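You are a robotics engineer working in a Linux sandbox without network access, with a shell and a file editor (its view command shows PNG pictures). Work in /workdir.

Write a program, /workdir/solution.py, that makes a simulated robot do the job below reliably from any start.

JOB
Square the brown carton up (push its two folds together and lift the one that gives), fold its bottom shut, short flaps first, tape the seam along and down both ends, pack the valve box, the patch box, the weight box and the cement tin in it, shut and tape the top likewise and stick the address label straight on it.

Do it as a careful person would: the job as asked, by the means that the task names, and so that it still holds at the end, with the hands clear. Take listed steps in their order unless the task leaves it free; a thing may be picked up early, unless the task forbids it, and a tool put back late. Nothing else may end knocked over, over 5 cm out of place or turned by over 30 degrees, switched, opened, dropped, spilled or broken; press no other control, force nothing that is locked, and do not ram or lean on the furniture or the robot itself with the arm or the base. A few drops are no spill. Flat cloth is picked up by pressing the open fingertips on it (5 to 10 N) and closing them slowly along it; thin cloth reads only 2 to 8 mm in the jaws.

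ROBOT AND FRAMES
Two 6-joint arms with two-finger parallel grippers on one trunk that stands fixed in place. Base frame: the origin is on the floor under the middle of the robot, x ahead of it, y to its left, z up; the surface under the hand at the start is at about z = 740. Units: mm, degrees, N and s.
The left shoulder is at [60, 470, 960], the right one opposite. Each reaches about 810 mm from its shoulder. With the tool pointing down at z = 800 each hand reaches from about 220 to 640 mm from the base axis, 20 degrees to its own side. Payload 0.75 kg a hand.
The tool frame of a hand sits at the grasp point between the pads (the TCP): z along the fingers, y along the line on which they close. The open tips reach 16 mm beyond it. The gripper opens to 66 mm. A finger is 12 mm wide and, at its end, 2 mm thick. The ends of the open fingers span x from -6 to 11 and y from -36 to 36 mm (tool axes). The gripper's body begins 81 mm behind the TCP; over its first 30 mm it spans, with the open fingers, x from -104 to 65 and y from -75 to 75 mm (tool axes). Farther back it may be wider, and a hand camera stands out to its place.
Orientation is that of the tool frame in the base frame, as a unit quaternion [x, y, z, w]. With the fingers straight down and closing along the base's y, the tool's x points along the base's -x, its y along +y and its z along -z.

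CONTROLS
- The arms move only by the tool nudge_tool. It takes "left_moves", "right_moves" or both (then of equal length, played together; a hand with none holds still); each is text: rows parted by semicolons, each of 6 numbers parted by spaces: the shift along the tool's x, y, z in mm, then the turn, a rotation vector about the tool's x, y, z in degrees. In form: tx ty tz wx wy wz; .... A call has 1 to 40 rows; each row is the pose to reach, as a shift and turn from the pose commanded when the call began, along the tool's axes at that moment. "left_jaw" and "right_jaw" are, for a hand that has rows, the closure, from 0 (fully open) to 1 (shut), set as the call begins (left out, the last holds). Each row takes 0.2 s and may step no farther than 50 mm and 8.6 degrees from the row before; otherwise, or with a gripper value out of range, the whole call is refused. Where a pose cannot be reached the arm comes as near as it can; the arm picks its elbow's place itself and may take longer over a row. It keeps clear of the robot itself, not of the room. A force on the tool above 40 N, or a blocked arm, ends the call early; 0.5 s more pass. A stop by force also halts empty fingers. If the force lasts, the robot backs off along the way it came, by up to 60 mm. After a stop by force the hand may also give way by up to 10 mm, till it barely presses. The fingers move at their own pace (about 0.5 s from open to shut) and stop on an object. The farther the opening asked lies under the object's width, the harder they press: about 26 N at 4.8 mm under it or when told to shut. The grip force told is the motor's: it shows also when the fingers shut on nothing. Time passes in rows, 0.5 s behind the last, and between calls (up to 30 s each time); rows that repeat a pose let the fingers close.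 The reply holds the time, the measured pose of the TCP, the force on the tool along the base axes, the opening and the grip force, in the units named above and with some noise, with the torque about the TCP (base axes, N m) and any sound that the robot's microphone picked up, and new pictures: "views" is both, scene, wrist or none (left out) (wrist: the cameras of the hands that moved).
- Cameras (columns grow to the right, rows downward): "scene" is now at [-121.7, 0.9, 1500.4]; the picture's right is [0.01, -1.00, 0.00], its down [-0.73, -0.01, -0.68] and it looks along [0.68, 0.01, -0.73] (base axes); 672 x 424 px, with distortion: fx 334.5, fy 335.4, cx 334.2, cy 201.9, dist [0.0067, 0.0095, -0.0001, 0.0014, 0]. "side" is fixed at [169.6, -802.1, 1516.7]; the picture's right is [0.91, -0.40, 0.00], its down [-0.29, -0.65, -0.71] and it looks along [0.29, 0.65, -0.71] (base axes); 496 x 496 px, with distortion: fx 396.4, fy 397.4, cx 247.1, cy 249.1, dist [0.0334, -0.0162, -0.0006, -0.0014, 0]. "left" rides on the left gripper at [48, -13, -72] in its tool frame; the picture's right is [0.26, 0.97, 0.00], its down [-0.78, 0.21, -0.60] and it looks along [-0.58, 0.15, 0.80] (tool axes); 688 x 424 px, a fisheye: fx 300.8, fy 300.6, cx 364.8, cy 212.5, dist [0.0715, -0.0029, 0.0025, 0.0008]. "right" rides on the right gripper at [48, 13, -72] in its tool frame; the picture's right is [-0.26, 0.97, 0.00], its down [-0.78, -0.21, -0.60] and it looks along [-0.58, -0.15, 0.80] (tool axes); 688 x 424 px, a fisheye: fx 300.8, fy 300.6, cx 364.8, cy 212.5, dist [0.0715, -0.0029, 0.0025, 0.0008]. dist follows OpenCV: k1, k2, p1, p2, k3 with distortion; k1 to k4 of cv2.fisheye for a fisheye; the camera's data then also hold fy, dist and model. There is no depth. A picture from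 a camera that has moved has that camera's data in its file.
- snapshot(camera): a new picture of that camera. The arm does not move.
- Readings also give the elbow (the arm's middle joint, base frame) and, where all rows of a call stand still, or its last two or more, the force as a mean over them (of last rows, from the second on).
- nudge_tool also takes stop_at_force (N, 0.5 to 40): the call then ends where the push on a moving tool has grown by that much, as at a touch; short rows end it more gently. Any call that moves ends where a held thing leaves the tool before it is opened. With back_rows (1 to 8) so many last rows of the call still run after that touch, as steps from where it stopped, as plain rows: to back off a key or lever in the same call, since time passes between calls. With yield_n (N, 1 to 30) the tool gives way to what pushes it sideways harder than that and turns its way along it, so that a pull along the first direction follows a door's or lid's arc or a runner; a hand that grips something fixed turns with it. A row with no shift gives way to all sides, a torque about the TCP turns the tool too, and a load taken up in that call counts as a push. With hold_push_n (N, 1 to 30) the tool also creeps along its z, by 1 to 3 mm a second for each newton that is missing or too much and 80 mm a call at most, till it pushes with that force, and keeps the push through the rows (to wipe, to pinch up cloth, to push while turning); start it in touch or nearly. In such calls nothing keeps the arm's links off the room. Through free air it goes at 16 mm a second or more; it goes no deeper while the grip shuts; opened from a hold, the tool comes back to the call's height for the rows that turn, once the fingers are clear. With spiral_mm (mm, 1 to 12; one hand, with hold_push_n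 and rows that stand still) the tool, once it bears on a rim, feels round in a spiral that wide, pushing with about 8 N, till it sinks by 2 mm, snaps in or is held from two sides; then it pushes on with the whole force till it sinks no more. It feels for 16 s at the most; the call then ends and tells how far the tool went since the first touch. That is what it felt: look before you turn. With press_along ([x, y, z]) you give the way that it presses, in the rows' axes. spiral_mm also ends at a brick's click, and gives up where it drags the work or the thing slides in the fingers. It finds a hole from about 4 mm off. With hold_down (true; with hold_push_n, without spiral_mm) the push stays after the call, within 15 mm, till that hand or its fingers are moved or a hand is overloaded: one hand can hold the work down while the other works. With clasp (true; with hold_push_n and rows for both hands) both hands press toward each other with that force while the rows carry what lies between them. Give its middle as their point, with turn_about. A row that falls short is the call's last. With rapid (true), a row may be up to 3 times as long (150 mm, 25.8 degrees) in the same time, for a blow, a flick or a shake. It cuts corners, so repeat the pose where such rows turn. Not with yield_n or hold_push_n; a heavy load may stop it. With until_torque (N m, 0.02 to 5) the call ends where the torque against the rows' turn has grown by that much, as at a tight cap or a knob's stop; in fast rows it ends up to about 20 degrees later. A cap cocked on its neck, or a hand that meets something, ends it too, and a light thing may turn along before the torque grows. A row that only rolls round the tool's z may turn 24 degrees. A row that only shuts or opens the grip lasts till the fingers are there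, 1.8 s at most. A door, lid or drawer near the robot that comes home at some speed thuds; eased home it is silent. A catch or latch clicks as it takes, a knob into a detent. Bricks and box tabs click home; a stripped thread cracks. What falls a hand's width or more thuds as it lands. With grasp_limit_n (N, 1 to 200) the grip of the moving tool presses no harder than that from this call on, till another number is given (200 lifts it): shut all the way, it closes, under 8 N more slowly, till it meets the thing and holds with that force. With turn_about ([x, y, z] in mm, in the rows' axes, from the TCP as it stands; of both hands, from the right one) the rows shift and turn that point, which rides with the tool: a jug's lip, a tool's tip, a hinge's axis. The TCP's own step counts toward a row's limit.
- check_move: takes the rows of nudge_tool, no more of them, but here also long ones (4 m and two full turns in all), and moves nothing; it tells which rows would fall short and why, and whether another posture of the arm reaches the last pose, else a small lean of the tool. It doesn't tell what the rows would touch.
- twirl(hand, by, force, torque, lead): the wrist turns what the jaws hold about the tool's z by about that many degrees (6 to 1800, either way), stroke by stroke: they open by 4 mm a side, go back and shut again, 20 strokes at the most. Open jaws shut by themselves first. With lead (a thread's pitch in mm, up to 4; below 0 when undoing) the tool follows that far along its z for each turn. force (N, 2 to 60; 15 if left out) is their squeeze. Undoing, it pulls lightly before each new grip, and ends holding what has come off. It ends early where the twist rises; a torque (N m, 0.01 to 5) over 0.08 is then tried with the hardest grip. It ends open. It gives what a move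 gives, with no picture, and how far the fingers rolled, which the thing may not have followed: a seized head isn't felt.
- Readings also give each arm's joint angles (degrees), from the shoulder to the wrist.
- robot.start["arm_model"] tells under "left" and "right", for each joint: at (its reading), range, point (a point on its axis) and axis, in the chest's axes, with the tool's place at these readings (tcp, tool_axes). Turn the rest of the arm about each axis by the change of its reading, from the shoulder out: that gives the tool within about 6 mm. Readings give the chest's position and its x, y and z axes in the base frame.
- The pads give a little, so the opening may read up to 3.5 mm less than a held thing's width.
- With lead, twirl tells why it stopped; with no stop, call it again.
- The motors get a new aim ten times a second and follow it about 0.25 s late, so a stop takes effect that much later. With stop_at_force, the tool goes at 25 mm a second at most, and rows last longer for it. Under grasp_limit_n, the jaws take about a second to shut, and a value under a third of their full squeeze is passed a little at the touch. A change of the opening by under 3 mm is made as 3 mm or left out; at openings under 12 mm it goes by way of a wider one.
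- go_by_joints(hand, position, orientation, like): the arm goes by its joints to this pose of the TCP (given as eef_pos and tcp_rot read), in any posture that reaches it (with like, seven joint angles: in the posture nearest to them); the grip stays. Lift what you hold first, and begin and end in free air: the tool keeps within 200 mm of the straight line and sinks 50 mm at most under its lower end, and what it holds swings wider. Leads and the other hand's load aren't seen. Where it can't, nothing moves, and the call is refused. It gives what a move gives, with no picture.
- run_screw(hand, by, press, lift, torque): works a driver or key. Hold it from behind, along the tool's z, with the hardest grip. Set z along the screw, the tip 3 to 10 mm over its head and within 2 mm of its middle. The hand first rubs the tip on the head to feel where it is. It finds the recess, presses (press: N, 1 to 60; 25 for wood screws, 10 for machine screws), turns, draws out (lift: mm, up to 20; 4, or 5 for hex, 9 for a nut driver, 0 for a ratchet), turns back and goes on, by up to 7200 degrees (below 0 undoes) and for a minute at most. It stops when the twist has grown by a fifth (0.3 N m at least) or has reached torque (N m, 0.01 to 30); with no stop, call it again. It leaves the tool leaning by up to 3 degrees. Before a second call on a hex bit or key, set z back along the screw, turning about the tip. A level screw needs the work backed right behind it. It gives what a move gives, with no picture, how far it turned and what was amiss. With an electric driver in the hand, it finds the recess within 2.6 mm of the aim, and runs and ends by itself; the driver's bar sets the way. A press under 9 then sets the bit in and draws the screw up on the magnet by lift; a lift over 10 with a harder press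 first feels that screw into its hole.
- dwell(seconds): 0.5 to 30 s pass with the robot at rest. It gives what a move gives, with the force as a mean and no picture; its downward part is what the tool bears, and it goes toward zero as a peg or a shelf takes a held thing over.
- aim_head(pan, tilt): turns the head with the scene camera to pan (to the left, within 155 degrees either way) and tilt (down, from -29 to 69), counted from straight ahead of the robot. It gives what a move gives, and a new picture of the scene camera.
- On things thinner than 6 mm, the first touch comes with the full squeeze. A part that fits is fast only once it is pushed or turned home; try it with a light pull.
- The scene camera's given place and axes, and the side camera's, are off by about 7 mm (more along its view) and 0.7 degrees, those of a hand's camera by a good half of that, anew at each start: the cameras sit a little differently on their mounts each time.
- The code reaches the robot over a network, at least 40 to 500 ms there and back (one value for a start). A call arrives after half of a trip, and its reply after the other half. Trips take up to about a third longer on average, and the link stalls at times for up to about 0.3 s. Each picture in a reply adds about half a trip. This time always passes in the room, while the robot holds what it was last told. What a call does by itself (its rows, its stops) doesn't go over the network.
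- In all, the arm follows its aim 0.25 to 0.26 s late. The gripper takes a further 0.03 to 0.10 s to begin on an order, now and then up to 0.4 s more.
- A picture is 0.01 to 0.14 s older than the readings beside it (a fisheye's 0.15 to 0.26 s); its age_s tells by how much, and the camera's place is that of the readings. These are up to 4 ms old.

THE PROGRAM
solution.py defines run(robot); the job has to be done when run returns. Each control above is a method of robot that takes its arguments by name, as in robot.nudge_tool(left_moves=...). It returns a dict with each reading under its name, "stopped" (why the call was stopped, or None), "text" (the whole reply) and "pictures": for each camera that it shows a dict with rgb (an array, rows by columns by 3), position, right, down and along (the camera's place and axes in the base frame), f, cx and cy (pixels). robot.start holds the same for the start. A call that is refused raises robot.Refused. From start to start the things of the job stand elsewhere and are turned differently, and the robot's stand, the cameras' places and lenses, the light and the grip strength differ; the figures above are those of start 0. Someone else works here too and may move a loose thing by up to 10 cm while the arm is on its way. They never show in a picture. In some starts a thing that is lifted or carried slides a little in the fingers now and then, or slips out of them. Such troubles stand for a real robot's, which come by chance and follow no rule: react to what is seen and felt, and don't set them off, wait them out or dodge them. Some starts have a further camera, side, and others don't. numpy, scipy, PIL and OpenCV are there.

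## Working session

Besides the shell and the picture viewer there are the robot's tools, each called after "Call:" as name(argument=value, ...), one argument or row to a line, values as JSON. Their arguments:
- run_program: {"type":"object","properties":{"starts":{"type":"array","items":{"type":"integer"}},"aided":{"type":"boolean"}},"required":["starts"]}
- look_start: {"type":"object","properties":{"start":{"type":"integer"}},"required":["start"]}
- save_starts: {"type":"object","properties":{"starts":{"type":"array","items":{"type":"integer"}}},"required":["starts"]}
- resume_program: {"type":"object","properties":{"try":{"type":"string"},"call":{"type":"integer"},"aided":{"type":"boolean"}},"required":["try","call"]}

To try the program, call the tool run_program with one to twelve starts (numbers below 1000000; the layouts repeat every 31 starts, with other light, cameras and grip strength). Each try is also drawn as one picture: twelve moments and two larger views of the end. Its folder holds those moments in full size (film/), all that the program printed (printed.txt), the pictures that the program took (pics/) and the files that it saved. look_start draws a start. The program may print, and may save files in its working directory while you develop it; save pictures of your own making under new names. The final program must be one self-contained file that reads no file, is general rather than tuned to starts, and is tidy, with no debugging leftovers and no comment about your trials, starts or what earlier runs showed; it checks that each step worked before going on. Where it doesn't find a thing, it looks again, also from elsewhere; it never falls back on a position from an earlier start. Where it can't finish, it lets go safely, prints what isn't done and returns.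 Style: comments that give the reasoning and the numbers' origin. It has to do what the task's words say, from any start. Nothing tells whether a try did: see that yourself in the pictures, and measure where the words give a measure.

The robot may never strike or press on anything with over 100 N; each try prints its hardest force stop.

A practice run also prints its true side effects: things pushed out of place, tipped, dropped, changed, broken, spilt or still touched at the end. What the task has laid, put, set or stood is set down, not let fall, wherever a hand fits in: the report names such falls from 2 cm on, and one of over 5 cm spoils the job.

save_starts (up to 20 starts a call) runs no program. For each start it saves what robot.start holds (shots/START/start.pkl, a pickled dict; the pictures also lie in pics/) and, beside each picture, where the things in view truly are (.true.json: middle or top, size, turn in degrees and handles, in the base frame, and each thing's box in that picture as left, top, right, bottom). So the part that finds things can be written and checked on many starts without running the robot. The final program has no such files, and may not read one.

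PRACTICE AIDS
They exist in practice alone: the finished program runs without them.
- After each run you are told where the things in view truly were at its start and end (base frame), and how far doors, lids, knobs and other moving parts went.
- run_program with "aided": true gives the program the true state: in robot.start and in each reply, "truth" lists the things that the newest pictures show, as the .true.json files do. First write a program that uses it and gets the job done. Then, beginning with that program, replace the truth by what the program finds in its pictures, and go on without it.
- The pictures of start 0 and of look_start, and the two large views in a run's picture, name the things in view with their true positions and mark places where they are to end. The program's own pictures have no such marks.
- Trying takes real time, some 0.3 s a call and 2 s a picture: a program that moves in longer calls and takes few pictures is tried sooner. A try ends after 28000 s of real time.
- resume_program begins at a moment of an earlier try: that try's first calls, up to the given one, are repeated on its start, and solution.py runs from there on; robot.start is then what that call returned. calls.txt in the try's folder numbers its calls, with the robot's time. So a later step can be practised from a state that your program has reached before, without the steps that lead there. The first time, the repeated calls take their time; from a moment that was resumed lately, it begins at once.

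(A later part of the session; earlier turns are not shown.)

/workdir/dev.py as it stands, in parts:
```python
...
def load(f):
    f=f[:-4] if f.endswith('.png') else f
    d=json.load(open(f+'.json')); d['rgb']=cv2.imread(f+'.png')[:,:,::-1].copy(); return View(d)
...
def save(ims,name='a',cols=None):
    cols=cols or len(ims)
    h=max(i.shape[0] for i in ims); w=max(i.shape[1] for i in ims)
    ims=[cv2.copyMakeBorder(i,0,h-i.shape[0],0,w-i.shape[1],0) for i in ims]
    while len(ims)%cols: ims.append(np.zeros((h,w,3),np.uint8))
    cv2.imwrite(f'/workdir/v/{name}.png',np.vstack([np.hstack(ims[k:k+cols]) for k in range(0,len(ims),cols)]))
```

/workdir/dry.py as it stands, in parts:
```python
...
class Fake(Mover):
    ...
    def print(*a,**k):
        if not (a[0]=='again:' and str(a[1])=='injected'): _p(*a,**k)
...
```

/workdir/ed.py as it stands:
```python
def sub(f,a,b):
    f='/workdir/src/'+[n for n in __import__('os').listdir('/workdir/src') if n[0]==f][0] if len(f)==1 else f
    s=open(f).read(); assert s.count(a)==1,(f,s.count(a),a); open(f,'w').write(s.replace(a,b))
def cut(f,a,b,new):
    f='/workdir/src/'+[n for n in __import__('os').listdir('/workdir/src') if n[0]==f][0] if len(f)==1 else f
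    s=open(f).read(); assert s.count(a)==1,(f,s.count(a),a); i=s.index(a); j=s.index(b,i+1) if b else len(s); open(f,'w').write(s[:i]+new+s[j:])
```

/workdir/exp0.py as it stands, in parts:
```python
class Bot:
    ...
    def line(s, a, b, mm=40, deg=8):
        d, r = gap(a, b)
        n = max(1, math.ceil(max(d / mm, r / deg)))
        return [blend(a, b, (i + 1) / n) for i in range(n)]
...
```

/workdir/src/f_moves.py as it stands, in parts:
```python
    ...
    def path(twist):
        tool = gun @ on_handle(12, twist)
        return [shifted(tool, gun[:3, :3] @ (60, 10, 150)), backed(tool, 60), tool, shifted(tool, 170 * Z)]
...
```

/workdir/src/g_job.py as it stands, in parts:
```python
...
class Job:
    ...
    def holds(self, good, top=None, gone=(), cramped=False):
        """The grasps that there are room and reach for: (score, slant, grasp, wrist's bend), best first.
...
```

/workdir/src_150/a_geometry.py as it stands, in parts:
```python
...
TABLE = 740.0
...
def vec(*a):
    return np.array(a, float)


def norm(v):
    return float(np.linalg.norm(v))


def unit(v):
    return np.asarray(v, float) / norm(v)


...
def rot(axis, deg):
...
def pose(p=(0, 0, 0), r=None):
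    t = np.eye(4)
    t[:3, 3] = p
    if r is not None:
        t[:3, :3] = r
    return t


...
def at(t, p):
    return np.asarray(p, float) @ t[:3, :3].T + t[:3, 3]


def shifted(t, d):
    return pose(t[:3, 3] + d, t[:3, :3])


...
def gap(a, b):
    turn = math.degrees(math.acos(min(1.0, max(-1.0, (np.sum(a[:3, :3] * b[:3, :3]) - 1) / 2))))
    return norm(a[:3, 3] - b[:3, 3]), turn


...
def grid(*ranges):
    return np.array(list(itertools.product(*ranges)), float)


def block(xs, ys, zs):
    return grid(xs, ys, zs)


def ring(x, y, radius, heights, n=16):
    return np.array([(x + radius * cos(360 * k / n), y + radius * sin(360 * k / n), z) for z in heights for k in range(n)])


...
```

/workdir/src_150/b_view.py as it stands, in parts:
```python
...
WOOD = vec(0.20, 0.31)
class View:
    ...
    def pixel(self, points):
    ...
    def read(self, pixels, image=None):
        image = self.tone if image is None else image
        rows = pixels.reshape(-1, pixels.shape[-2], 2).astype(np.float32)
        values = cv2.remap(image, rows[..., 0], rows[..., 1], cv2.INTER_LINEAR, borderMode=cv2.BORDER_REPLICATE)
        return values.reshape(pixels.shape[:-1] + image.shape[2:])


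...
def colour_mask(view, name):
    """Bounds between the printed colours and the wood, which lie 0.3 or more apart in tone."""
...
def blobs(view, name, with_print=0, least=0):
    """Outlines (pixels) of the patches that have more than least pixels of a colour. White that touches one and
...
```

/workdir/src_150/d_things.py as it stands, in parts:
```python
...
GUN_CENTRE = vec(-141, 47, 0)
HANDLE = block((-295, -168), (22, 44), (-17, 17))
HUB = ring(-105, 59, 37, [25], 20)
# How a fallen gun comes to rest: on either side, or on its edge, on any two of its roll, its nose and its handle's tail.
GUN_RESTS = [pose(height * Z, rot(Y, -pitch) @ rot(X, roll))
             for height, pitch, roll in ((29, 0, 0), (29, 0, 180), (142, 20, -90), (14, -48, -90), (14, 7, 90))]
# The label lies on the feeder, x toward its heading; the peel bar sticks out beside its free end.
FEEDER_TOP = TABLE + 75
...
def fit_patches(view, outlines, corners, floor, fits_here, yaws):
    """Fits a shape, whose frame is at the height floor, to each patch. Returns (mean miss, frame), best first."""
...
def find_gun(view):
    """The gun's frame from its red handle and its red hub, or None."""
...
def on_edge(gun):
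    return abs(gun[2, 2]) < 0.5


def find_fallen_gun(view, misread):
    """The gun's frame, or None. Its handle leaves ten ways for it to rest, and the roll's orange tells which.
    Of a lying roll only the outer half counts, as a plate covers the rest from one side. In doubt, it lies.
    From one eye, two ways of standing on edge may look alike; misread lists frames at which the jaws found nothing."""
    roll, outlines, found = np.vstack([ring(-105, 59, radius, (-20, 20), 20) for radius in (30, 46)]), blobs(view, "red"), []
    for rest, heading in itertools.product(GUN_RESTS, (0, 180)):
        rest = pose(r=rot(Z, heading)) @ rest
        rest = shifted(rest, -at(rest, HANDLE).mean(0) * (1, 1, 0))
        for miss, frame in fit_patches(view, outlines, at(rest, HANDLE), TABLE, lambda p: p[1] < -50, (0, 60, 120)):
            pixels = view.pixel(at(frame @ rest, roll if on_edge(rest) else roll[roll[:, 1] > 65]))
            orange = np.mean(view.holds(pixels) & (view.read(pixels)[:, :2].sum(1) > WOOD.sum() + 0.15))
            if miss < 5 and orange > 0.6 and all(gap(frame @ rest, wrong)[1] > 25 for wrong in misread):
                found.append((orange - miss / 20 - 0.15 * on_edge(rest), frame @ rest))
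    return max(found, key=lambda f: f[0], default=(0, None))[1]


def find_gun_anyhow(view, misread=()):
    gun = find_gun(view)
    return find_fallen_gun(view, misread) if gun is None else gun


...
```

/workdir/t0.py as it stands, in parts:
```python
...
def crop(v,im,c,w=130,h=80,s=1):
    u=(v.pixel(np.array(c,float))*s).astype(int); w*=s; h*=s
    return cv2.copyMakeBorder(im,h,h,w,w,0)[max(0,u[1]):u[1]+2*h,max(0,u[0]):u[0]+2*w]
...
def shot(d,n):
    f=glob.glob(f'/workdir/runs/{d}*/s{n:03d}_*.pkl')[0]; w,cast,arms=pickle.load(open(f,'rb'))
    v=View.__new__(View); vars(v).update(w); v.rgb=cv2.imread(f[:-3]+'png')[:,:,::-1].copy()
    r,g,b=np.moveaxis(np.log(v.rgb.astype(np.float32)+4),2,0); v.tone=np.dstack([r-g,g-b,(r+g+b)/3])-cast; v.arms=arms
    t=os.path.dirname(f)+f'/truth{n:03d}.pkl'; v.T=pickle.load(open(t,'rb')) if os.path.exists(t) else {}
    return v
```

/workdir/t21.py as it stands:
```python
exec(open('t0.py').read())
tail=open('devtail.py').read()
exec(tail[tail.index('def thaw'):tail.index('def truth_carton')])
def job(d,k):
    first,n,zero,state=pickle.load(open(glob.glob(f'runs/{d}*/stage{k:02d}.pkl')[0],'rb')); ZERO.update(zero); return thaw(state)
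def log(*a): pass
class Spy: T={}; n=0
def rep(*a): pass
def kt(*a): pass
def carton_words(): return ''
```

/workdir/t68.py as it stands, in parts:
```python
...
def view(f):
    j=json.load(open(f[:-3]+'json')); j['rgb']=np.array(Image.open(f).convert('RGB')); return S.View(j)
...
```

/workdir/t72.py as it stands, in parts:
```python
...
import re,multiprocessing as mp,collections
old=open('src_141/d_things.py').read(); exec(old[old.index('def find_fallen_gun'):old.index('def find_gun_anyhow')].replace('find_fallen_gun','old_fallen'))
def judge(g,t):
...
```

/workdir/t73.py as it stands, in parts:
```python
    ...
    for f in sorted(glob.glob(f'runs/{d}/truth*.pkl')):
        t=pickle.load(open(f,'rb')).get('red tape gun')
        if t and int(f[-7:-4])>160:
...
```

View /workdir/v/a.png

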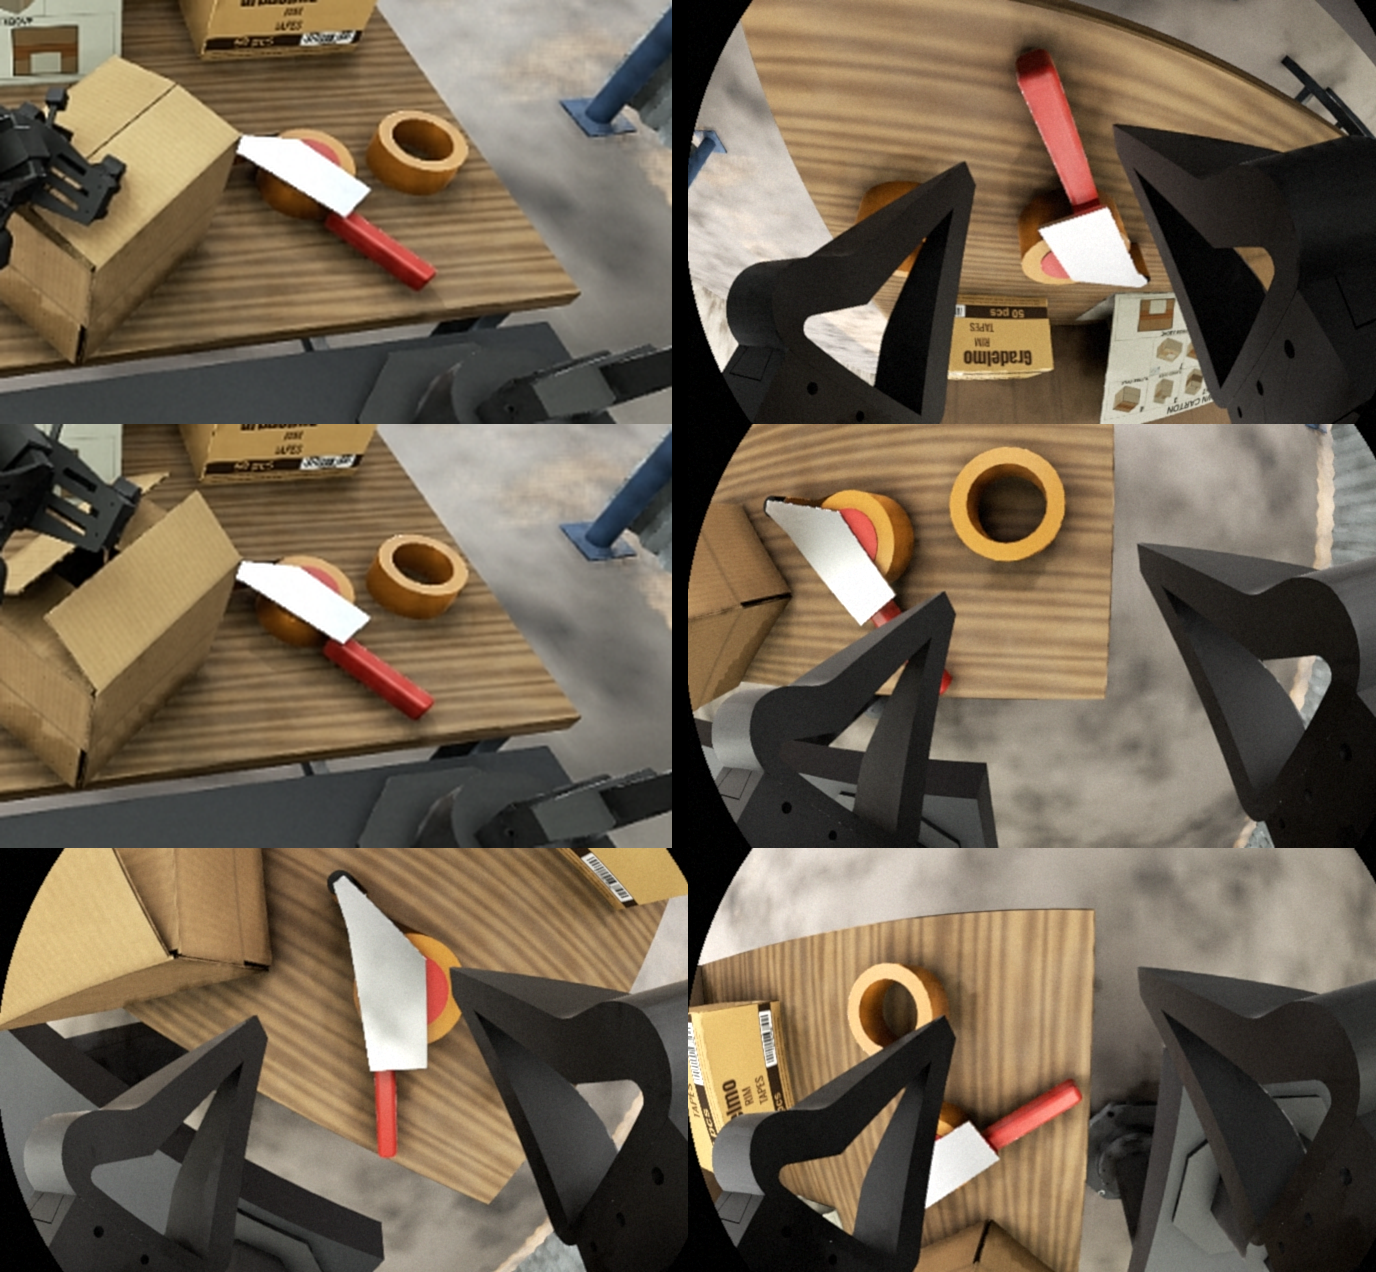

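```bash
cd /workdir; python3 build.py dev tries=6 >/dev/null; cp final_150.py solution.py; cat t0.py | head -30; sed -n '/^WOOD/,/^class/p' src/b_view.py | head -20; sed -n '/^class View/,/^def fit_edges/p' src/b_view.py | head -120; sed -n '/^def colour_mask/,/^def fit_outline/p' src/*.py
```

```text
import json,glob,pickle,os,sys,time
exec(compile(''.join(open(f).read() for f in sorted(glob.glob('/workdir/src/*.py'))),'src','exec'))
from lt import truth
np.set_printoptions(precision=1,suppress=True,linewidth=200)
def load(f,cast=True):
    f=f[:-4] if f.endswith('.png') else f
    d=json.load(open(f+'.json')); d['rgb']=cv2.imread(f+'.png')[:,:,::-1].copy(); v=View(d)
    if cast: v.tone-=colour_cast([v])
    return v
def draw(v,lines,panels=(),im=None,col=(0,255,255),s=1):
    im=cv2.resize(v.rgb[:,:,::-1],None,fx=s,fy=s,interpolation=cv2.INTER_CUBIC) if im is None else im
    p,_=dots(np.array(lines),dot_counts(np.array(lines),7)); p=p[unhidden(v.eye,p,panels)]
    for u in (v.pixel(p)+0.5)*s:
        if 0<=u[0]<im.shape[1] and 0<=u[1]<im.shape[0]: im[int(u[1]),int(u[0])]=col
    return im
def save(ims,name='a',cols=None):
    cols=cols or len(ims); ims=list(ims)
    h=max(i.shape[0] for i in ims); w=max(i.shape[1] for i in ims)
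    ims=[cv2.copyMakeBorder(i,0,h-i.shape[0],0,w-i.shape[1],0) for i in ims]
    while len(ims)%cols: ims.append(np.zeros((h,w,3),np.uint8))
    cv2.imwrite(f'/workdir/v/{name}.png',np.vstack([np.hstack(ims[k:k+cols]) for k in range(0,len(ims),cols)]))
def crop(v,im,c,w=130,h=80,s=1):
    u=(v.pixel(np.array(c,float))*s).astype(int); w*=s; h*=s
    return cv2.copyMakeBorder(im,h,h,w,w,0)[max(0,u[1]):u[1]+2*h,max(0,u[0]):u[0]+2*w]
def survey(d):
    vs,casts,T=pickle.load(open(f'/workdir/runs/{d}/survey.pkl','rb')); out=[]
    names=[L,R]*2+['scene']+[L,R]*6+['scene']*9
    for w,name in zip(vs,names):
        v=View.__new__(View); vars(v).update(w); r,g,b=np.moveaxis(np.log(v.rgb.astype(np.float32)+4),2,0)
        v.tone=np.dstack([r-g,g-b,(r+g+b)/3])-casts[name]; v.name=name; out.append(v)
WOOD = vec(0.20, 0.31)


class View:
class View:
    """One picture with its camera's model."""

    def __init__(self, picture):
        self.rgb = picture["rgb"]
        u, _, vt = np.linalg.svd(np.column_stack([picture["right"], picture["down"], picture["along"]]))
        self.pose = pose(picture["position"], u @ vt)
        self.f = vec(picture["f"], picture.get("fy", picture["f"]))
        self.c = vec(picture["cx"], picture["cy"])
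        self.k = np.array(picture.get("dist", np.zeros(5)), float)
        self.fisheye = picture.get("model") == "fisheye"
        r, g, b = np.moveaxis(np.log(self.rgb.astype(np.float32) + 4), 2, 0)
        self.tone = np.dstack([r - g, g - b, (r + g + b) / 3])

    @property
    def eye(self):
        return self.pose[:3, 3]

    def _bend(self, a):
        k = self.k
        return a * (1 + k[0] * a ** 2 + k[1] * a ** 4 + k[2] * a ** 6 + k[3] * a ** 8)

    def _warp(self, x, y):
        k = self.k
        r2 = np.minimum(x * x + y * y, 4.0)
        g = 1 + r2 * (k[0] + r2 * (k[1] + r2 * k[4]))
        return (x * g + 2 * k[2] * x * y + k[3] * (r2 + 2 * x * x),
                y * g + k[2] * (r2 + 2 * y * y) + 2 * k[3] * x * y)

    def pixel(self, points):
        x, y, z = np.moveaxis(at(inv(self.pose), points), -1, 0)
        if self.fisheye:
            r = np.hypot(x, y) + 1e-9
            g = self._bend(np.minimum(np.arctan2(r, z), 1.7)) / r
            u, v = x * g, y * g
        else:
            z = np.maximum(z, 1.0)
            u, v = self._warp(x / z, y / z)
        return np.stack([u, v], -1) * self.f + self.c

    def ray(self, pixels):
        u, v = np.moveaxis((np.asarray(pixels, float) - self.c) / self.f, -1, 0)
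        if self.fisheye:
            a = r = np.hypot(u, v) + 1e-9
            for _ in range(12):
                a = a - 0.8 * (self._bend(a) - r)
            d = np.stack([u / r * np.sin(a), v / r * np.sin(a), np.cos(a)], -1)
        else:
            x, y = u, v
            for _ in range(8):
                a, b = self._warp(x, y)
                x, y = x + u - a, y + v - b
            d = np.stack([x, y, np.ones_like(x)], -1)
            d /= np.linalg.norm(d, axis=-1, keepdims=True)
        return d @ self.pose[:3, :3].T

    def at_height(self, pixels, z):
        d = self.ray(pixels)
        return self.eye + d * ((z - self.eye[2]) / np.minimum(d[..., 2], -1e-3))[..., None]

    def holds(self, pixels, margin=2):
        return np.all((pixels > margin) & (pixels < vec(*self.rgb.shape[1::-1]) - 1 - margin), -1)

    def read(self, pixels, image=None):
        image = self.tone if image is None else image
        rows = pixels.reshape(-1, pixels.shape[-2], 2).astype(np.float32)
        values = cv2.remap(image, rows[..., 0], rows[..., 1], cv2.INTER_LINEAR, borderMode=cv2.BORDER_REPLICATE)
        return values.reshape(pixels.shape[:-1] + image.shape[2:])


def colour_cast(views):
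    """What a camera adds to the tones, from the warm part of what it shows of the bench."""
    bench = grid(range(310, 620, 6), range(-700, 330, 6), [TABLE])
    tones = np.vstack([v.read(p[v.holds(p)]) for v in views for p in [v.pixel(bench)] if v.holds(p).any()])
    wood = tones[tones[:, :2].sum(1) > 0.25]
    return (np.median(wood, 0) - vec(*WOOD, 0)).astype(np.float32)


def colour_mask(view, name):
    """Bounds between the printed colours and the wood, which lie 0.3 or more apart in tone."""
    u, v, light = np.moveaxis(cv2.GaussianBlur(view.tone, (0, 0), 0.6), 2, 0)
    # Deep shade is grainy, so a stronger colour is asked for there.
    shade = np.maximum(0, -1.2 - light)
    return {"green": (u < -0.15 - 0.3 * shade) & (v > -0.02 + 0.1 * shade),
            "blue": (u < -0.08) & (v < -0.2 - 0.3 * shade),
            "red": (u > 0.36) & (v < 0.02 + 0.45 * u - 0.1 * u * u),
            "yellow": (v > 0.62) & (u < 0.04 + 0.25 * v) & (u > -0.1),
            "white": (light > 0.1) & (u < 0.13) & (u > -0.2) & (v < 0.16) & (v > -0.2),
            "print": (light > 0.1) & (u < np.where(light > 0.25, 0.36, 0.13)) & (u > -0.2) & (v < 0.16) & (v > -0.2),
            "wood": (np.abs(u - WOOD[0]) < 0.12) & (np.abs(v - WOOD[1]) < 0.17) & (light > -1.1)}[name]


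def disc(size):
    return cv2.getStructuringElement(cv2.MORPH_ELLIPSE, (int(size) | 1,) * 2)


def blobs(view, name, with_print=0, least=0):
    """Outlines (pixels) of the patches that have more than least pixels of a colour. White that touches one and
    reaches no farther than with_print pixels from it is print, and belongs to it."""
    coloured = colour_mask(view, name).astype(np.uint8)
    coloured &= cv2.morphologyEx(coloured, cv2.MORPH_OPEN, np.ones((2, 2), np.uint8))
    mask = coloured
    if with_print:
        away = cv2.distanceTransform(1 - coloured, cv2.DIST_L2, 3)
        whites, count = ndimage.label(colour_mask(view, "print"))
        index = np.arange(count + 1)
        belongs = (ndimage.minimum(away, whites, index) < 4.5) & (ndimage.maximum(away, whites, index) < with_print) & (index > 0)
        mask = coloured | belongs[whites]
    count, groups = cv2.connectedComponents(cv2.dilate(mask, disc(5 if view.fisheye else 3)))
    groups *= mask
    sizes, colour = (np.bincount(groups[pixels > 0], minlength=count) for pixels in (mask, coloured))
    found = [np.argwhere(groups == k)[:, ::-1] for k in np.flatnonzero((sizes > 25) & (colour > least))]
    return [cv2.convexHull(p.astype(np.int32))[:, 0].astype(float) for p in found]


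def fit_outline(view, outline, shape, guesses, spread):
    """Fits a convex shape to a patch: in each of 24 directions both must reach equally far.

    shape(x) gives the shape's corners. Returns x and the mean miss in mm."""
    rays = view.ray(outline)
def colour_mask(view, name):
    """Bounds between the printed colours and the wood, which lie 0.3 or more apart in tone."""
    u, v, light = np.moveaxis(cv2.GaussianBlur(view.tone, (0, 0), 0.6), 2, 0)
    # Deep shade is grainy, so a stronger colour is asked for there.
    shade = np.maximum(0, -1.2 - light)
    return {"green": (u < -0.15 - 0.3 * shade) & (v > -0.02 + 0.1 * shade),
            "blue": (u < -0.08) & (v < -0.2 - 0.3 * shade),
            "red": (u > 0.36) & (v < 0.02 + 0.45 * u - 0.1 * u * u),
            "yellow": (v > 0.62) & (u < 0.04 + 0.25 * v) & (u > -0.1),
            "white": (light > 0.1) & (u < 0.13) & (u > -0.2) & (v < 0.16) & (v > -0.2),
            "print": (light > 0.1) & (u < np.where(light > 0.25, 0.36, 0.13)) & (u > -0.2) & (v < 0.16) & (v > -0.2),
            "wood": (np.abs(u - WOOD[0]) < 0.12) & (np.abs(v - WOOD[1]) < 0.17) & (light > -1.1)}[name]


def disc(size):
    return cv2.getStructuringElement(cv2.MORPH_ELLIPSE, (int(size) | 1,) * 2)


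def blobs(view, name, with_print=0, least=0):
    """Outlines (pixels) of the patches that have more than least pixels of a colour. White that touches one and
    reaches no farther than with_print pixels from it is print, and belongs to it."""
    coloured = colour_mask(view, name).astype(np.uint8)
    coloured &= cv2.morphologyEx(coloured, cv2.MORPH_OPEN, np.ones((2, 2), np.uint8))
    mask = coloured
    if with_print:
        away = cv2.distanceTransform(1 - coloured, cv2.DIST_L2, 3)
        whites, count = ndimage.label(colour_mask(view, "print"))
        index = np.arange(count + 1)
        belongs = (ndimage.minimum(away, whites, index) < 4.5) & (ndimage.maximum(away, whites, index) < with_print) & (index > 0)
        mask = coloured | belongs[whites]
    count, groups = cv2.connectedComponents(cv2.dilate(mask, disc(5 if view.fisheye else 3)))
    groups *= mask
    sizes, colour = (np.bincount(groups[pixels > 0], minlength=count) for pixels in (mask, coloured))
    found = [np.argwhere(groups == k)[:, ::-1] for k in np.flatnonzero((sizes > 25) & (colour > least))]
    return [cv2.convexHull(p.astype(np.int32))[:, 0].astype(float) for p in found]


def fit_outline(view, outline, shape, guesses, spread):
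```

```bash
cd /workdir; cat > gunset.py <<'E'
exec(open('t21.py').read())
def true_gun(t):
    c=np.array(t['centre'],float); h=np.array(t['handles'][0],float); yaw=t['yaw']
    best=None
    for pitch in range(-60,40):
        for roll in ((0,) if t['tilt']<30 else (180,) if t['tilt']>150 else (90,-90)):
            r=rot(Z,yaw)@rot(Y,-pitch)@rot(X,roll); e=norm(r@vec(-93.5,-17.5,0)-(h-c))
            if best is None or e<best[0]: best=(e,r)
    return pose(c-best[1]@GUN_CENTRE,best[1])
def cases():
    C=[]
    for d in sorted(glob.glob('runs/1[0-9]?_*')):
        for f in sorted(glob.glob(d+'/s???_*.pkl')):
            n=int(os.path.basename(f)[1:4]); tf=f'{d}/truth{n:03d}.pkl'
            if 'left' in f or 'side' in f or not os.path.exists(tf): continue
            t=pickle.load(open(tf,'rb')).get('red tape gun')
            if not t or t['centre'][2]>835: continue
            kind='up' if t['tilt']<8 and t['centre'][2]<775 else 'flip' if t['tilt']>165 and t['centre'][2]<775 else 'edge' if 80<t['tilt']<100 else None
            if kind: C.append((d[5:],n,kind,'right' in f))
    return C
E
cat > t79.py <<'E'
exec(open('gunset.py').read())
import collections
C=cases(); pickle.dump(C,open('guncases.pkl','wb'))
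print(collections.Counter((c[2],c[3]) for c in C)); print(collections.Counter((c[0],c[2]) for c in C if c[2]!='up'))
ims=[]
for d,n,z in (('153_start132',238,-28),('153_start132',209,25)):
    v=shot(d+'/../'+d,n); g=true_gun(v.T['red tape gun'])
    xs,ys=np.arange(-310,30,0.5),np.arange(-30,130,0.5)
    p=v.pixel(at(g,grid(xs,ys,[z]))).reshape(len(xs),len(ys),2)
    im=v.read(p,v.rgb).transpose(1,0,2)[::-1,:,::-1].copy()
    for x in range(-300,30,50): cv2.line(im,((x+310)*2,0),((x+310)*2,319),(0,255,0),1); cv2.putText(im,str(x),((x+310)*2,12),0,0.4,(0,255,255))
    for y in range(0,130,50): cv2.line(im,(0,(130-y)*2),(680,(130-y)*2),(0,255,0),1); cv2.putText(im,str(y),(0,(130-y)*2),0,0.4,(0,255,255))
    ims.append(im)
save(ims,cols=2)
E
python3 t79.py
```

```text
Counter({('up', False): 296, ('up', True): 247, ('edge', True): 165, ('edge', False): 36, ('flip', True): 16})
Counter({('143_start118', 'edge'): 42, ('147_start118', 'edge'): 29, ('147_start123', 'edge'): 29, ('149_start121', 'edge'): 18, ('153_start132', 'flip'): 15, ('149_start118', 'edge'): 4, ('104_start17', 'edge'): 3, ('148_start118', 'edge'): 3, ('118_start56', 'edge'): 2, ('148_start123', 'edge'): 2, ('105_start17', 'edge'): 1, ('106_start0', 'edge'): 1, ('106_start1', 'edge'): 1, ('108_start8', 'edge'): 1, ('111_start8', 'edge'): 1, ('112_start11', 'edge'): 1, ('112_start7', 'edge'): 1, ('112_start9', 'edge'): 1, ('113_start12', 'edge'): 1, ('113_start14', 'edge'): 1, ('113_start15', 'edge'): 1, ('113_start3', 'edge'): 1, ('113_start6', 'edge'): 1, ('114_start41', 'edge'): 1, ('114_start47', 'edge'): 1, ('114_start49', 'edge'): 1, ('114_start51', 'edge'): 1, ('118_start50', 'edge'): 1, ('118_start52', 'edge'): 1, ('118_start54', 'edge'): 1, ('118_start57', 'edge'): 1, ('118_start58', 'edge'): 1, ('119_start58',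 'edge'): 1, ('119_start59', 'edge'): 1, ('119_start60', 'edge'): 1, ('120_start61', 'edge'): 1, ('122_start61', 'edge'): 1, ('124_start62', 'edge'): 1, ('124_start63', 'edge'): 1, ('124_start65', 'edge'): 1, ('124_start66', 'edge'): 1, ('124_start67', 'edge'): 1, ('126_start68', 'edge'): 1, ('126_start69', 'edge'): 1, ('126_start70', 'edge'): 1, ('126_start71', 'edge'): 1, ('126_start72', 'edge'): 1, ('126_start73', 'edge'): 1, ('127_start74', 'edge'): 1, ('127_start75', 'edge'): 1, ('127_start76', 'edge'): 1, ('127_start77', 'edge'): 1, ('127_start78', 'edge'): 1, ('127_start79', 'edge'): 1, ('129_start86', 'edge'): 1, ('129_start87', 'edge'): 1, ('129_start89', 'edge'): 1, ('129_start90', 'edge'): 1, ('129_start91', 'edge'): 1, ('129_start92', 'edge'): 1, ('130_start88', 'edge'): 1, ('130_start93', 'edge'): 1, ('130_start94', 'edge'): 1, ('130_start95', 'edge'): 1, ('130_start96', 'edge'): 1, ('131_start88', 'edge'): 1, ('138_start102', 'edge'): 1, ('138_start99', 'edge'): 1, ('140_start106', 'edge'): 1, ('140_start109', 'edge'): 1, ('140_start110', 'edge'): 1, ('140_start111', 'edge'): 1, ('142_start112', 'edge'): 1, ('142_start115', 'edge'): 1, ('143_start120', 'edge'): 1, ('143_start121', 'edge'): 1, ('143_start122', 'edge'): 1, ('148_start118', 'flip'): 1, ('153_start130', 'edge'): 1, ('153_start131', 'edge'): 1})
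```

View /workdir/v/a.png

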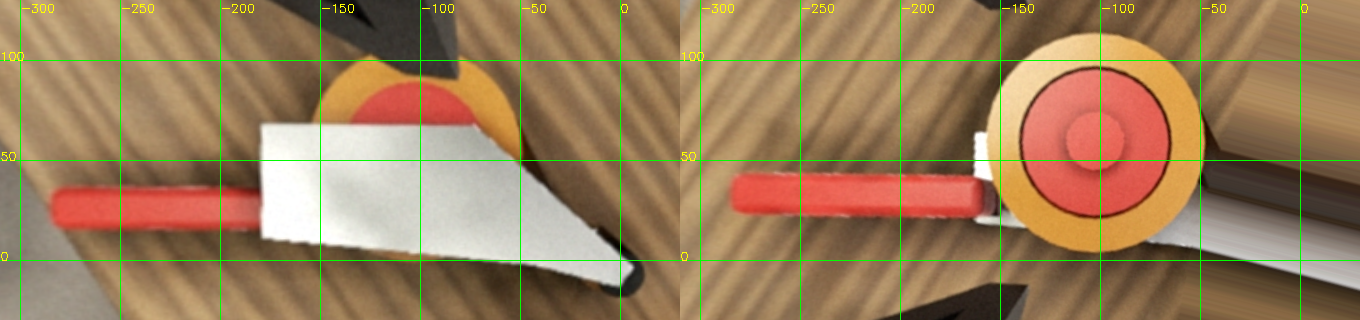

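```bash
cd /workdir; cat > t80.py <<'E'
exec(open('gunset.py').read())
import collections, multiprocessing as mp
PLATE=grid((-165,-140,-115,-90),(22,38,54),[-28]); PLATE=np.vstack([PLATE,[(-65,15,-28),(-65,35,-28),(-40,12,-28)]])
HUBP=np.vstack([ring(-105,59,r,[25],10) for r in (10,24)])
ROLL=np.vstack([ring(-105, 59, radius, (-20, 20), 20) for radius in (30, 46)])
def feats(view,gun,red):
    def share(points,test):
        p=view.pixel(at(gun,points)); return np.mean(view.holds(p)&test(p))
    toward=unit(view.eye-at(gun,GUN_CENTRE))@gun[:3,2]
    side=share(HUBP,lambda p:view.read(p,red)>0.5) if toward>0 else share(PLATE,lambda p:view.read(p)[:,:2].sum(1)<WOOD.sum()-0.2)
    orange=share(ROLL if on_edge(gun) else ROLL[ROLL[:,1]>65],lambda p:view.read(p)[:,:2].sum(1)>WOOD.sum()+0.15)
    return toward,side,orange
def hyps(view):
    outlines=blobs(view,'red'); red=colour_mask(view,'red').astype(np.float32); out=[]
    g=find_gun(view)
    if g is not None: out.append((-1,0,g,*feats(view,g,red)))
    for (k,rest), heading in itertools.product(enumerate(GUN_RESTS), (0, 180)):
        rest = pose(r=rot(Z, heading)) @ rest
        rest = shifted(rest, -at(rest, HANDLE).mean(0) * (1, 1, 0))
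        for miss, frame in fit_patches(view, outlines, at(rest, HANDLE), TABLE, lambda p: p[1] < -50, (0, 60, 120)):
            if miss<9: out.append((k,miss,frame@rest,*feats(view,frame@rest,red)))
    return out
def one(c):
    d,n,kind,m=c
    try: v=shot(d+'/../'+d,n)
    except Exception as e: return None
    t=pickle.load(open(f'runs/{d}/truth{m:03d}.pkl','rb'))['red tape gun']
    return c,v.fisheye,true_gun(t),hyps(v)
if __name__=='__main__':
    C=[(d,n,k,n) for d,n,k,w in pickle.load(open('guncases.pkl','rb')) if (k=='up' and n%5==0) or k=='flip' or (k=='edge' and d[:3] in('143','147','148','149') and d not in('143_start120','143_start121','143_start122') and (not w or n%2))]
    C+=[('153_start132',n,'flip',m) for n,m in ((225,238),(228,238),(232,238),(235,238),(253,250),(274,271),(295,280))]+[('148_start118',236,'flip',239),('147_start118',177,'edge',180),('147_start123',191,'edge',196),('149_start118',226,'edge',229),('149_start118',181,'edge',184),('148_start118',197,'edge',200),('148_start123',182,'edge',187)]
    res=[r for r in mp.Pool(2).map(one,C) if r]; pickle.dump(res,open('gunhyps.pkl','wb')); print(len(res))
    for c,fish,t,H in res:
        if c[2]=='flip':
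            print(c,fish)
            for h in sorted(H,key=lambda h:-h[4]-h[5])[:3]: print('     ',h[0],round(h[1],1),np.round(h[3:],2).tolist(),np.round([norm(at(h[2],GUN_CENTRE)-at(t,GUN_CENTRE)),gap(h[2],t)[1]]))
E
time python3 t80.py
```

```text
214
('148_start118', 239, 'flip', 239) True
('153_start132', 238, 'flip', 238) True
      3 8.5 [-0.01, 0.73, 0.12] [118. 156.]
      3 8.5 [-0.01, 0.8, 0.02] [119. 155.]
      4 8.5 [-0.09, 0.2, 0.01] [36. 90.]
('153_start132', 244, 'flip', 244) True
      1 6.3 [-0.93, 1.0, 0.14] [8. 4.]
      2 7.9 [-0.3, 1.0, 0.0] [179. 170.]
      1 6.3 [-0.91, 0.93, 0.0] [191. 178.]
('153_start132', 250, 'flip', 250) True
      3 7.6 [-0.05, 0.4, 0.26] [ 70. 136.]
      3 7.7 [-0.06, 0.4, 0.24] [ 71. 134.]
      2 4.2 [-0.07, 0.2, 0.1] [33. 90.]
('153_start132', 259, 'flip', 259) True
      3 8.6 [-0.0, 0.93, 0.0] [117. 151.]
      3 8.6 [-0.0, 0.93, 0.0] [117. 151.]
      4 8.7 [-0.04, 0.13, 0.0] [36. 90.]
('153_start132', 265, 'flip', 265) True
      1 6.2 [-0.94, 1.0, 0.14] [9. 4.]
      1 6.2 [-0.92, 1.0, 0.0] [191. 180.]
      2 8.1 [-0.26, 1.0, 0.0] [180. 168.]
('153_start132', 271, 'flip', 271) True
      3 7.4 [-0.05, 0.4, 0.28] [ 70. 135.]
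      3 7.3 [-0.06, 0.4, 0.24] [ 71. 135.]
      2 4.3 [-0.07, 0.27, 0.12] [34. 90.]
('153_start132', 280, 'flip', 280) True
      3 8.6 [-0.01, 1.0, 0.01] [118. 148.]
      4 8.7 [-0.02, 0.2, 0.0] [38. 90.]
      2 6.3 [0.02, 0.0, 0.0] [33. 91.]
('153_start132', 286, 'flip', 286) True
      1 6.4 [-0.95, 1.0, 0.08] [12.  5.]
      1 6.4 [-0.92, 1.0, 0.0] [191. 178.]
      2 8.4 [-0.23, 1.0, 0.0] [180. 173.]
('153_start132', 292, 'flip', 292) True
      3 7.8 [-0.06, 0.4, 0.24] [ 70. 135.]
      3 7.8 [-0.06, 0.4, 0.22] [ 71. 134.]
      2 4.8 [-0.07, 0.27, 0.06] [34. 90.]
('153_start132', 301, 'flip', 301) True
      3 8.7 [-0.01, 1.0, 0.04] [118. 148.]
      3 8.7 [-0.01, 1.0, 0.01] [117. 149.]
      2 6.4 [-0.02, 0.87, 0.0] [38. 92.]
('153_start132', 307, 'flip', 307) True
      1 6.0 [-0.95, 0.93, 0.08] [12.  5.]
      1 6.0 [-0.92, 1.0, 0.0] [191. 178.]
      2 8.0 [-0.24, 1.0, 0.0] [183. 166.]
('153_start132', 313, 'flip', 313) True
      3 7.6 [-0.06, 0.4, 0.25] [ 70. 135.]
      3 7.6 [-0.06, 0.4, 0.24] [ 71. 135.]
      2 4.4 [-0.07, 0.27, 0.11] [34. 90.]
('153_start132', 322, 'flip', 322) True
      3 8.7 [-0.01, 1.0, 0.01] [118. 149.]
      3 8.7 [-0.01, 1.0, 0.01] [118. 149.]
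      2 6.4 [-0.02, 0.87, 0.01] [38. 92.]
('153_start132', 328, 'flip', 328) True
      1 5.9 [-0.95, 1.0, 0.11] [11.  5.]
      1 5.9 [-0.92, 1.0, 0.0] [191. 178.]
      2 7.9 [-0.24, 1.0, 0.0] [183. 166.]
('153_start132', 334, 'flip', 334) True
      3 7.7 [-0.06, 0.4, 0.26] [ 71. 135.]
      3 7.7 [-0.06, 0.4, 0.24] [ 71. 135.]
      2 4.7 [-0.07, 0.27, 0.06] [34. 90.]
('153_start132', 225, 'flip', 238) False
      1 4.4 [-0.71, 1.0, 0.06] [11.  5.]
      3 6.2 [-0.02, 0.6, 0.36] [ 69. 139.]
      3 6.2 [-0.02, 0.6, 0.36] [ 69. 139.]
('153_start132', 228, 'flip', 238) True
      2 5.1 [-0.01, 1.0, 0.35] [ 45. 172.]
      2 5.1 [-0.01, 1.0, 0.35] [ 45. 172.]
      1 2.0 [-0.53, 1.0, 0.28] [11.  4.]
('153_start132', 232, 'flip', 238) False
      1 3.2 [-0.71, 1.0, 0.0] [5. 4.]
      3 7.1 [-0.45, 0.53, 0.21] [185. 176.]
      0 3.2 [0.73, 0.0, 0.56] [ 28. 180.]
('153_start132', 235, 'flip', 238) True
('153_start132', 253, 'flip', 250) False
      3 6.5 [-0.44, 0.73, 0.29] [186. 175.]
      1 3.6 [-0.72, 1.0, 0.0] [5. 4.]
      3 6.1 [-0.01, 0.6, 0.38] [ 69. 138.]
('153_start132', 274, 'flip', 271) False
      3 5.0 [-0.46, 0.93, 0.18] [191. 175.]
      1 2.8 [-0.73, 1.0, 0.08] [4. 6.]
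      3 5.3 [-0.01, 0.6, 0.38] [ 70. 137.]
('153_start132', 295, 'flip', 280) False
      3 4.6 [-0.45, 1.0, 0.18] [191. 175.]
      3 4.6 [-0.46, 1.0, 0.18] [191. 175.]
      1 2.8 [-0.73, 1.0, 0.03] [4. 5.]
('148_start118', 236, 'flip', 239) False
      1 2.7 [-0.79, 1.0, 0.81] [2. 4.]
      4 1.8 [-0.25, 0.8, 0.42] [173. 176.]
      4 1.8 [-0.25, 0.8, 0.42] [173. 176.]
real	0m34.034s
user	1m4.212s
sys	0m1.318s
```

```bash
cd /workdir; cat > t81.py <<'E'
exec(open('t80.py').read().split("if __name__")[0])
res=pickle.load(open('gunhyps.pkl','rb'))
for c,fish,t,H in res:
    if c[2]=='up': continue
    toward=None
    v=shot(c[0]+'/../'+c[0],c[1]); toward=unit(v.eye-at(t,GUN_CENTRE))@t[:3,2]
    if toward<-0.3 and (c[1]<260 or c[0][:3]!='153'):
        p=v.pixel(at(t,PLATE)); x=v.read(p)
        print(c[:3],fish,round(toward,2),'sum',np.percentile(x[:,:2].sum(1),(10,50,90)).round(2).tolist(),'light',np.percentile(x[:,2],(10,50,90)).round(2).tolist())
v=shot('153_start132/../153_start132',232)
for name,p in (('stand',(150,-400,740)),('floor',(400,-1100,740))): print(name,v.read(v.pixel(np.array([p],float))).round(2).tolist())
v=shot('153_start132/../153_start132',238)
print('finger',v.read(np.array([[600.,300],[120,280],[200,260]])).round(2).tolist())
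E
python3 t81.py 2>&1 | cut -c1-170 | sed 's/0000000[0-9]*//g; s/9999999[0-9]*//g' | head -40
```

```text
('143_start118', 301, 'edge') True -0.54 sum [0.02, 0.72, 0.77] light [-0.76, -0.69, -0.53]
('143_start118', 307, 'edge') True -0.53 sum [-0.11, 0.72, 0.74] light [-2.29, -0.85, -0.81]
('143_start118', 313, 'edge') True -0.48 sum [-0.08, -0.03, 0.69] light [-1.27, -0.94, -0.6]
('143_start118', 347, 'edge') True -0.54 sum [0.03, 0.73, 0.8] light [-0.7, -0.62, -0.47]
('143_start118', 353, 'edge') True -0.53 sum [-0.08, 0.71, 0.75] light [-1.99, -0.77, -0.73]
('143_start118', 359, 'edge') True -0.48 sum [-0.06, -0.01, 0.67] light [-1.37, -0.96, -0.63]
('143_start118', 393, 'edge') True -0.54 sum [0.03, 0.75, 0.79] light [-0.85, -0.78, -0.59]
('143_start118', 399, 'edge') True -0.53 sum [-0.08, 0.71, 0.73] light [-2.11, -0.81, -0.79]
('143_start118', 405, 'edge') True -0.48 sum [-0.06, -0.01, 0.62] light [-1.36, -0.96, -0.62]
('147_start118', 191, 'edge') True -0.37 sum [0.5, 0.53, 0.57] light [-0.65, -0.47, -0.3]
('147_start118', 213, 'edge') True -0.37 sum [0.49, 0.53, 0.57] light [-0.67, -0.44, -0.3]
('147_start118', 249, 'edge') True -0.36 sum [0.5, 0.53, 0.55] light [-0.69, -0.51, -0.22]
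('147_start118', 271, 'edge') True -0.37 sum [0.5, 0.53, 0.56] light [-0.75, -0.55, -0.32]
('147_start118', 307, 'edge') True -0.37 sum [0.5, 0.52, 0.57] light [-0.69, -0.43, -0.28]
('147_start118', 329, 'edge') True -0.36 sum [0.5, 0.53, 0.58] light [-0.69, -0.47, -0.26]
('147_start123', 207, 'edge') True -0.3 sum [0.5, 0.52, 0.55] light [-0.5, -0.35, -0.2]
('147_start123', 287, 'edge') True -0.3 sum [0.49, 0.52, 0.53] light [-0.43, -0.26, -0.14]
('148_start118', 239, 'flip') True -0.99 sum [-0.05, -0.03, 0.02] light [0.09, 0.43, 0.66]
('149_start118', 229, 'edge') True -0.52 sum [-0.01, 0.75, 0.84] light [-1.81, -1.05, -0.89]
('153_start132', 238, 'flip') True -0.97 sum [-0.01, 0.02, 0.03] light [0.34, 0.42, 0.6]
('153_start132', 244, 'flip') True -0.94 sum [-0.01, 0.0, 0.14] light [-1.4, 0.34, 0.51]
('153_start132', 250, 'flip') True -0.84 sum [0.0, 0.01, 0.02] light [0.19, 0.38, 0.59]
('153_start132', 259, 'flip') True -0.97 sum [-0.02, 0.02, 0.03] light [0.38, 0.49, 0.61]
('153_start132', 225, 'flip') False -0.73 sum [-0.06, -0.03, -0.03] light [0.77, 0.79, 0.79]
('153_start132', 228, 'flip') True -0.61 sum [-0.02, -0.01, -0.0] light [0.57, 0.6, 0.61]
('153_start132', 232, 'flip') False -0.73 sum [-0.06, -0.03, -0.03] light [0.78, 0.79, 0.79]
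('153_start132', 235, 'flip') True -0.87 sum [-0.02, 0.0, 0.06] light [0.25, 0.59, 0.61]
('153_start132', 253, 'flip') False -0.73 sum [-0.04, -0.03, -0.03] light [0.78, 0.79, 0.79]
('148_start118', 236, 'flip') False -0.83 sum [-0.07, -0.07, -0.06] light [0.84, 0.84, 0.85]
stand [[-0.05, -0.03, -0.5600000023841858]]
floor [[-0.05, -0.05, 0.2]]
finger [[0.02, 0.00, -0.550000011920929], [0.0, 0.02, -0.8999999761581421], [0.05999999865889549, 0.11999999731779099, -0.
```

```bash
cd /workdir; python3 - <<'E'
from ed import *
sub('b','''            "wood": (np.abs''','''            "metal": (light > -0.35) & (u + v < 0.25),
            "orange": u + v > WOOD.sum() + 0.15,
            "wood": (np.abs''')
cut('d','# How a fallen gun comes to rest','# The label lies on the feeder','''HUB_FACE = np.vstack([ring(-105, 59, radius, [25], 10) for radius in (10, 24)])
ROLL = np.vstack([ring(-105, 59, radius, (-20, 20), 20) for radius in (30, 46)])
# Upside down, the side plate covers the roll's inner half and the handle's front, and the handle's tail sinks.
PLATE = np.vstack([grid((-165, -140, -115, -90), (22, 38, 54), [-28]), grid((-70, -50), (12, 28), [-28])])
HANDLE_UNDER_PLATE = block((-295, -183), (22, 44), (-9, 25))
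# How a fallen gun comes to rest (height, pitch, roll), and which colour then shows where: it lies on either side, or
# stands on its edge, on any two of its roll, its nose and its handle's tail. In glare the roll is as pale as the wood.
GUN_RESTS = [((29, 0, 0), "red", HUB_FACE), ((29, 0, 180), "metal", PLATE), ((29, 0, 180), "orange", ROLL[ROLL[:, 1] > 65]),
             ((142, 20, -90), "orange", ROLL), ((14, -48, -90), "orange", ROLL), ((14, 7, 90), "orange", ROLL)]
''')
cut('d','def find_fallen_gun(','def find_gun_anyhow(','''def find_fallen_gun(view, misread):
    """The gun's frame, or None. Its handle leaves ten ways for it to rest, and the colours round it tell which; in doubt,
    it lies. From one eye, two ways of standing on edge may look alike; misread lists frames at which the jaws found nothing."""
    outlines, found = blobs(view, "red"), []
    for ((height, pitch, roll), colour, points), heading in itertools.product(GUN_RESTS, (0, 180)):
        rest, mask = pose(height * Z, rot(Z, heading) @ rot(Y, -pitch) @ rot(X, roll)), colour_mask(view, colour).astype(np.uint8)
        rest = shifted(rest, -at(rest, HANDLE).mean(0) * (1, 1, 0))
        handle = at(rest, HANDLE_UNDER_PLATE if roll == 180 else HANDLE)
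        for miss, frame in fit_patches(view, outlines, handle, TABLE, lambda p: p[1] < -50 and 150 < p[0] < 750, (0, 60, 120)):
            gun = frame @ rest
            pixels = view.pixel(at(gun, points))
            share = np.mean(view.holds(pixels) & (view.read(pixels, mask) > 0))
            if miss < 5 and share > 0.6 and at(gun, GUN_CENTRE)[0] > 240 and all(gap(gun, wrong)[1] > 25 for wrong in misread):
                found.append((share - miss / 20 - 0.15 * on_edge(gun), gun))
    return max(found, key=lambda f: f[0], default=(0, None))[1]


''')
E
grep -n "^ROLL\|^PLATE\|\bROLL\b\|\bPLATE\b" src/*.py | cut -c1-80; cat > t82.py <<'E'
exec(open('gunset.py').read())
import collections, multiprocessing as mp
old=open('src_150/d_things.py').read(); exec(old[old.index('GUN_RESTS = '):old.index('# The label lies')].replace('GUN_RESTS','OLD_RESTS')); exec(old[old.index('def find_fallen_gun'):old.index('def find_gun_anyhow')].replace('find_fallen_gun','old_fallen').replace('GUN_RESTS','OLD_RESTS'))
def judge(g,t):
    if g is None: return 'none'
    return 'ok' if norm(at(g,GUN_CENTRE)-at(t,GUN_CENTRE))<32 and gap(g,t)[1]<25 else 'BAD'
def one(r):
    c,fish,t,_=r; v=shot(c[0]+'/../'+c[0],c[1])
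    return c,c[2],'wrist' if fish else 'head','first:'+judge(find_gun(v),t),'old:'+judge(old_fallen(v,()),t),'new:'+judge(find_fallen_gun(v,()),t)
res=mp.Pool(2).map(one,pickle.load(open('gunhyps.pkl','rb')))
for k,n in sorted(collections.Counter(r[1:] for r in res).items()): print(*k,n)
print([r[0][:2] for r in res if r[3]=='first:BAD']); print([r[0][:2] for r in res if r[5]=='new:BAD'])
E
time python3 t82.py
```

```text
src/d_things.py:74:ROLL = np.vstack([ring(-105, 59, radius, (-20, 20), 20) for r
src/d_things.py:76:PLATE = np.vstack([grid((-165, -140, -115, -90), (22, 38, 54)
src/d_things.py:80:GUN_RESTS = [((29, 0, 0), "red", HUB_FACE), ((29, 0, 180), "m
src/d_things.py:81:             ((142, 20, -90), "orange", ROLL), ((14, -48, -90
edge head first:none old:BAD new:BAD 12
edge head first:none old:BAD new:none 1
edge head first:none old:ok new:BAD 1
edge head first:none old:ok new:ok 28
edge wrist first:none old:BAD new:BAD 2
edge wrist first:none old:none new:none 38
edge wrist first:none old:ok new:ok 1
flip head first:none old:BAD new:ok 1
flip head first:none old:none new:ok 4
flip head first:none old:ok new:ok 1
flip wrist first:none old:BAD new:ok 1
flip wrist first:none old:none new:none 11
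flip wrist first:none old:none new:ok 6
up head first:none old:none new:none 1
up head first:ok old:BAD new:ok 4
up head first:ok old:none new:ok 8
up head first:ok old:ok new:ok 40
up wrist first:none old:none new:none 23
up wrist first:none old:ok new:ok 1
up wrist first:ok old:BAD new:ok 1
up wrist first:ok old:ok new:ok 29
[]
[('143_start118', 385), ('143_start118', 431), ('147_start123', 204), ('147_start123', 215), ('147_start123', 237), ('147_start123', 251), ('147_start123', 262), ('147_start123', 273), ('147_start123', 284), ('147_start123', 309), ('147_start123', 331), ('147_start123', 342), ('147_start123', 353), ('147_start123', 191), ('148_start118', 197)]
real	1m17.123s
user	2m23.236s
sys	0m6.339s
```

```bash
cd /workdir; cat > t83.py <<'E'
exec(open('gunset.py').read())
for c,fish,t,_ in pickle.load(open('gunhyps.pkl','rb')):
    if c[:2] in (('143_start118', 385), ('143_start118', 431),('149_start118',226),('147_start123', 204),('148_start118', 197),('147_start123', 237)):
        v=shot(c[0]+'/../'+c[0],c[1]); mis=[]
        print(c,fish,'true',at(t,GUN_CENTRE).round(),t[2,:3].round(1))
        for k in range(2):
            g=find_fallen_gun(v,mis)
            if g is None: print('   none'); break
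            print('   ',at(g,GUN_CENTRE).round(),g[2,:3].round(1),round(gap(g,t)[1])); mis.append(g)
E
python3 t83.py; python3 - <<'E'
from PIL import Image
o=Image.new('RGB',(1400,620))
k=0
for f,box in (('runs/153_start130/s158_scene.png',(250,100,490,280)),('runs/153_start131/s162_scene.png',(250,100,490,280))):
    o.paste(Image.open(f).crop(box).resize((700,525),Image.LANCZOS),(700*k,0)); k+=1
o.save('v/a.png')
E
```

```text
('143_start118', 385, 'edge', 385) True true [ 371. -476.  787.] [ 0.4 -0.9  0. ]
    [ 359. -483.  827.] [-0.7 -0.7  0. ] 161
   none
('143_start118', 431, 'edge', 431) True true [ 371. -476.  787.] [ 0.4 -0.9  0. ]
    [ 358. -484.  827.] [-0.7 -0.7  0. ] 161
   none
('147_start123', 204, 'edge', 204) False true [ 495. -558.  827.] [-0.7 -0.7  0. ]
    [ 546. -605.  790.] [ 0.3 -0.9  0. ] 147
    [ 500. -577.  827.] [-0.7 -0.7  0. ] 9
('147_start123', 237, 'edge', 237) False true [ 495. -558.  827.] [-0.7 -0.7  0. ]
    [ 545. -604.  790.] [ 0.3 -0.9  0. ] 147
    [ 498. -577.  827.] [-0.7 -0.7  0. ] 9
('149_start118', 226, 'edge', 229) False true [ 530. -424.  827.] [-0.7 -0.7  0. ]
   none
('148_start118', 197, 'edge', 200) False true [ 445. -516.  827.] [-0.7 -0.7  0. ]
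    [ 480. -552.  790.] [ 0.3 -0.9  0. ] 147
    [ 444. -535.  827.] [-0.7 -0.7  0. ] 13
```

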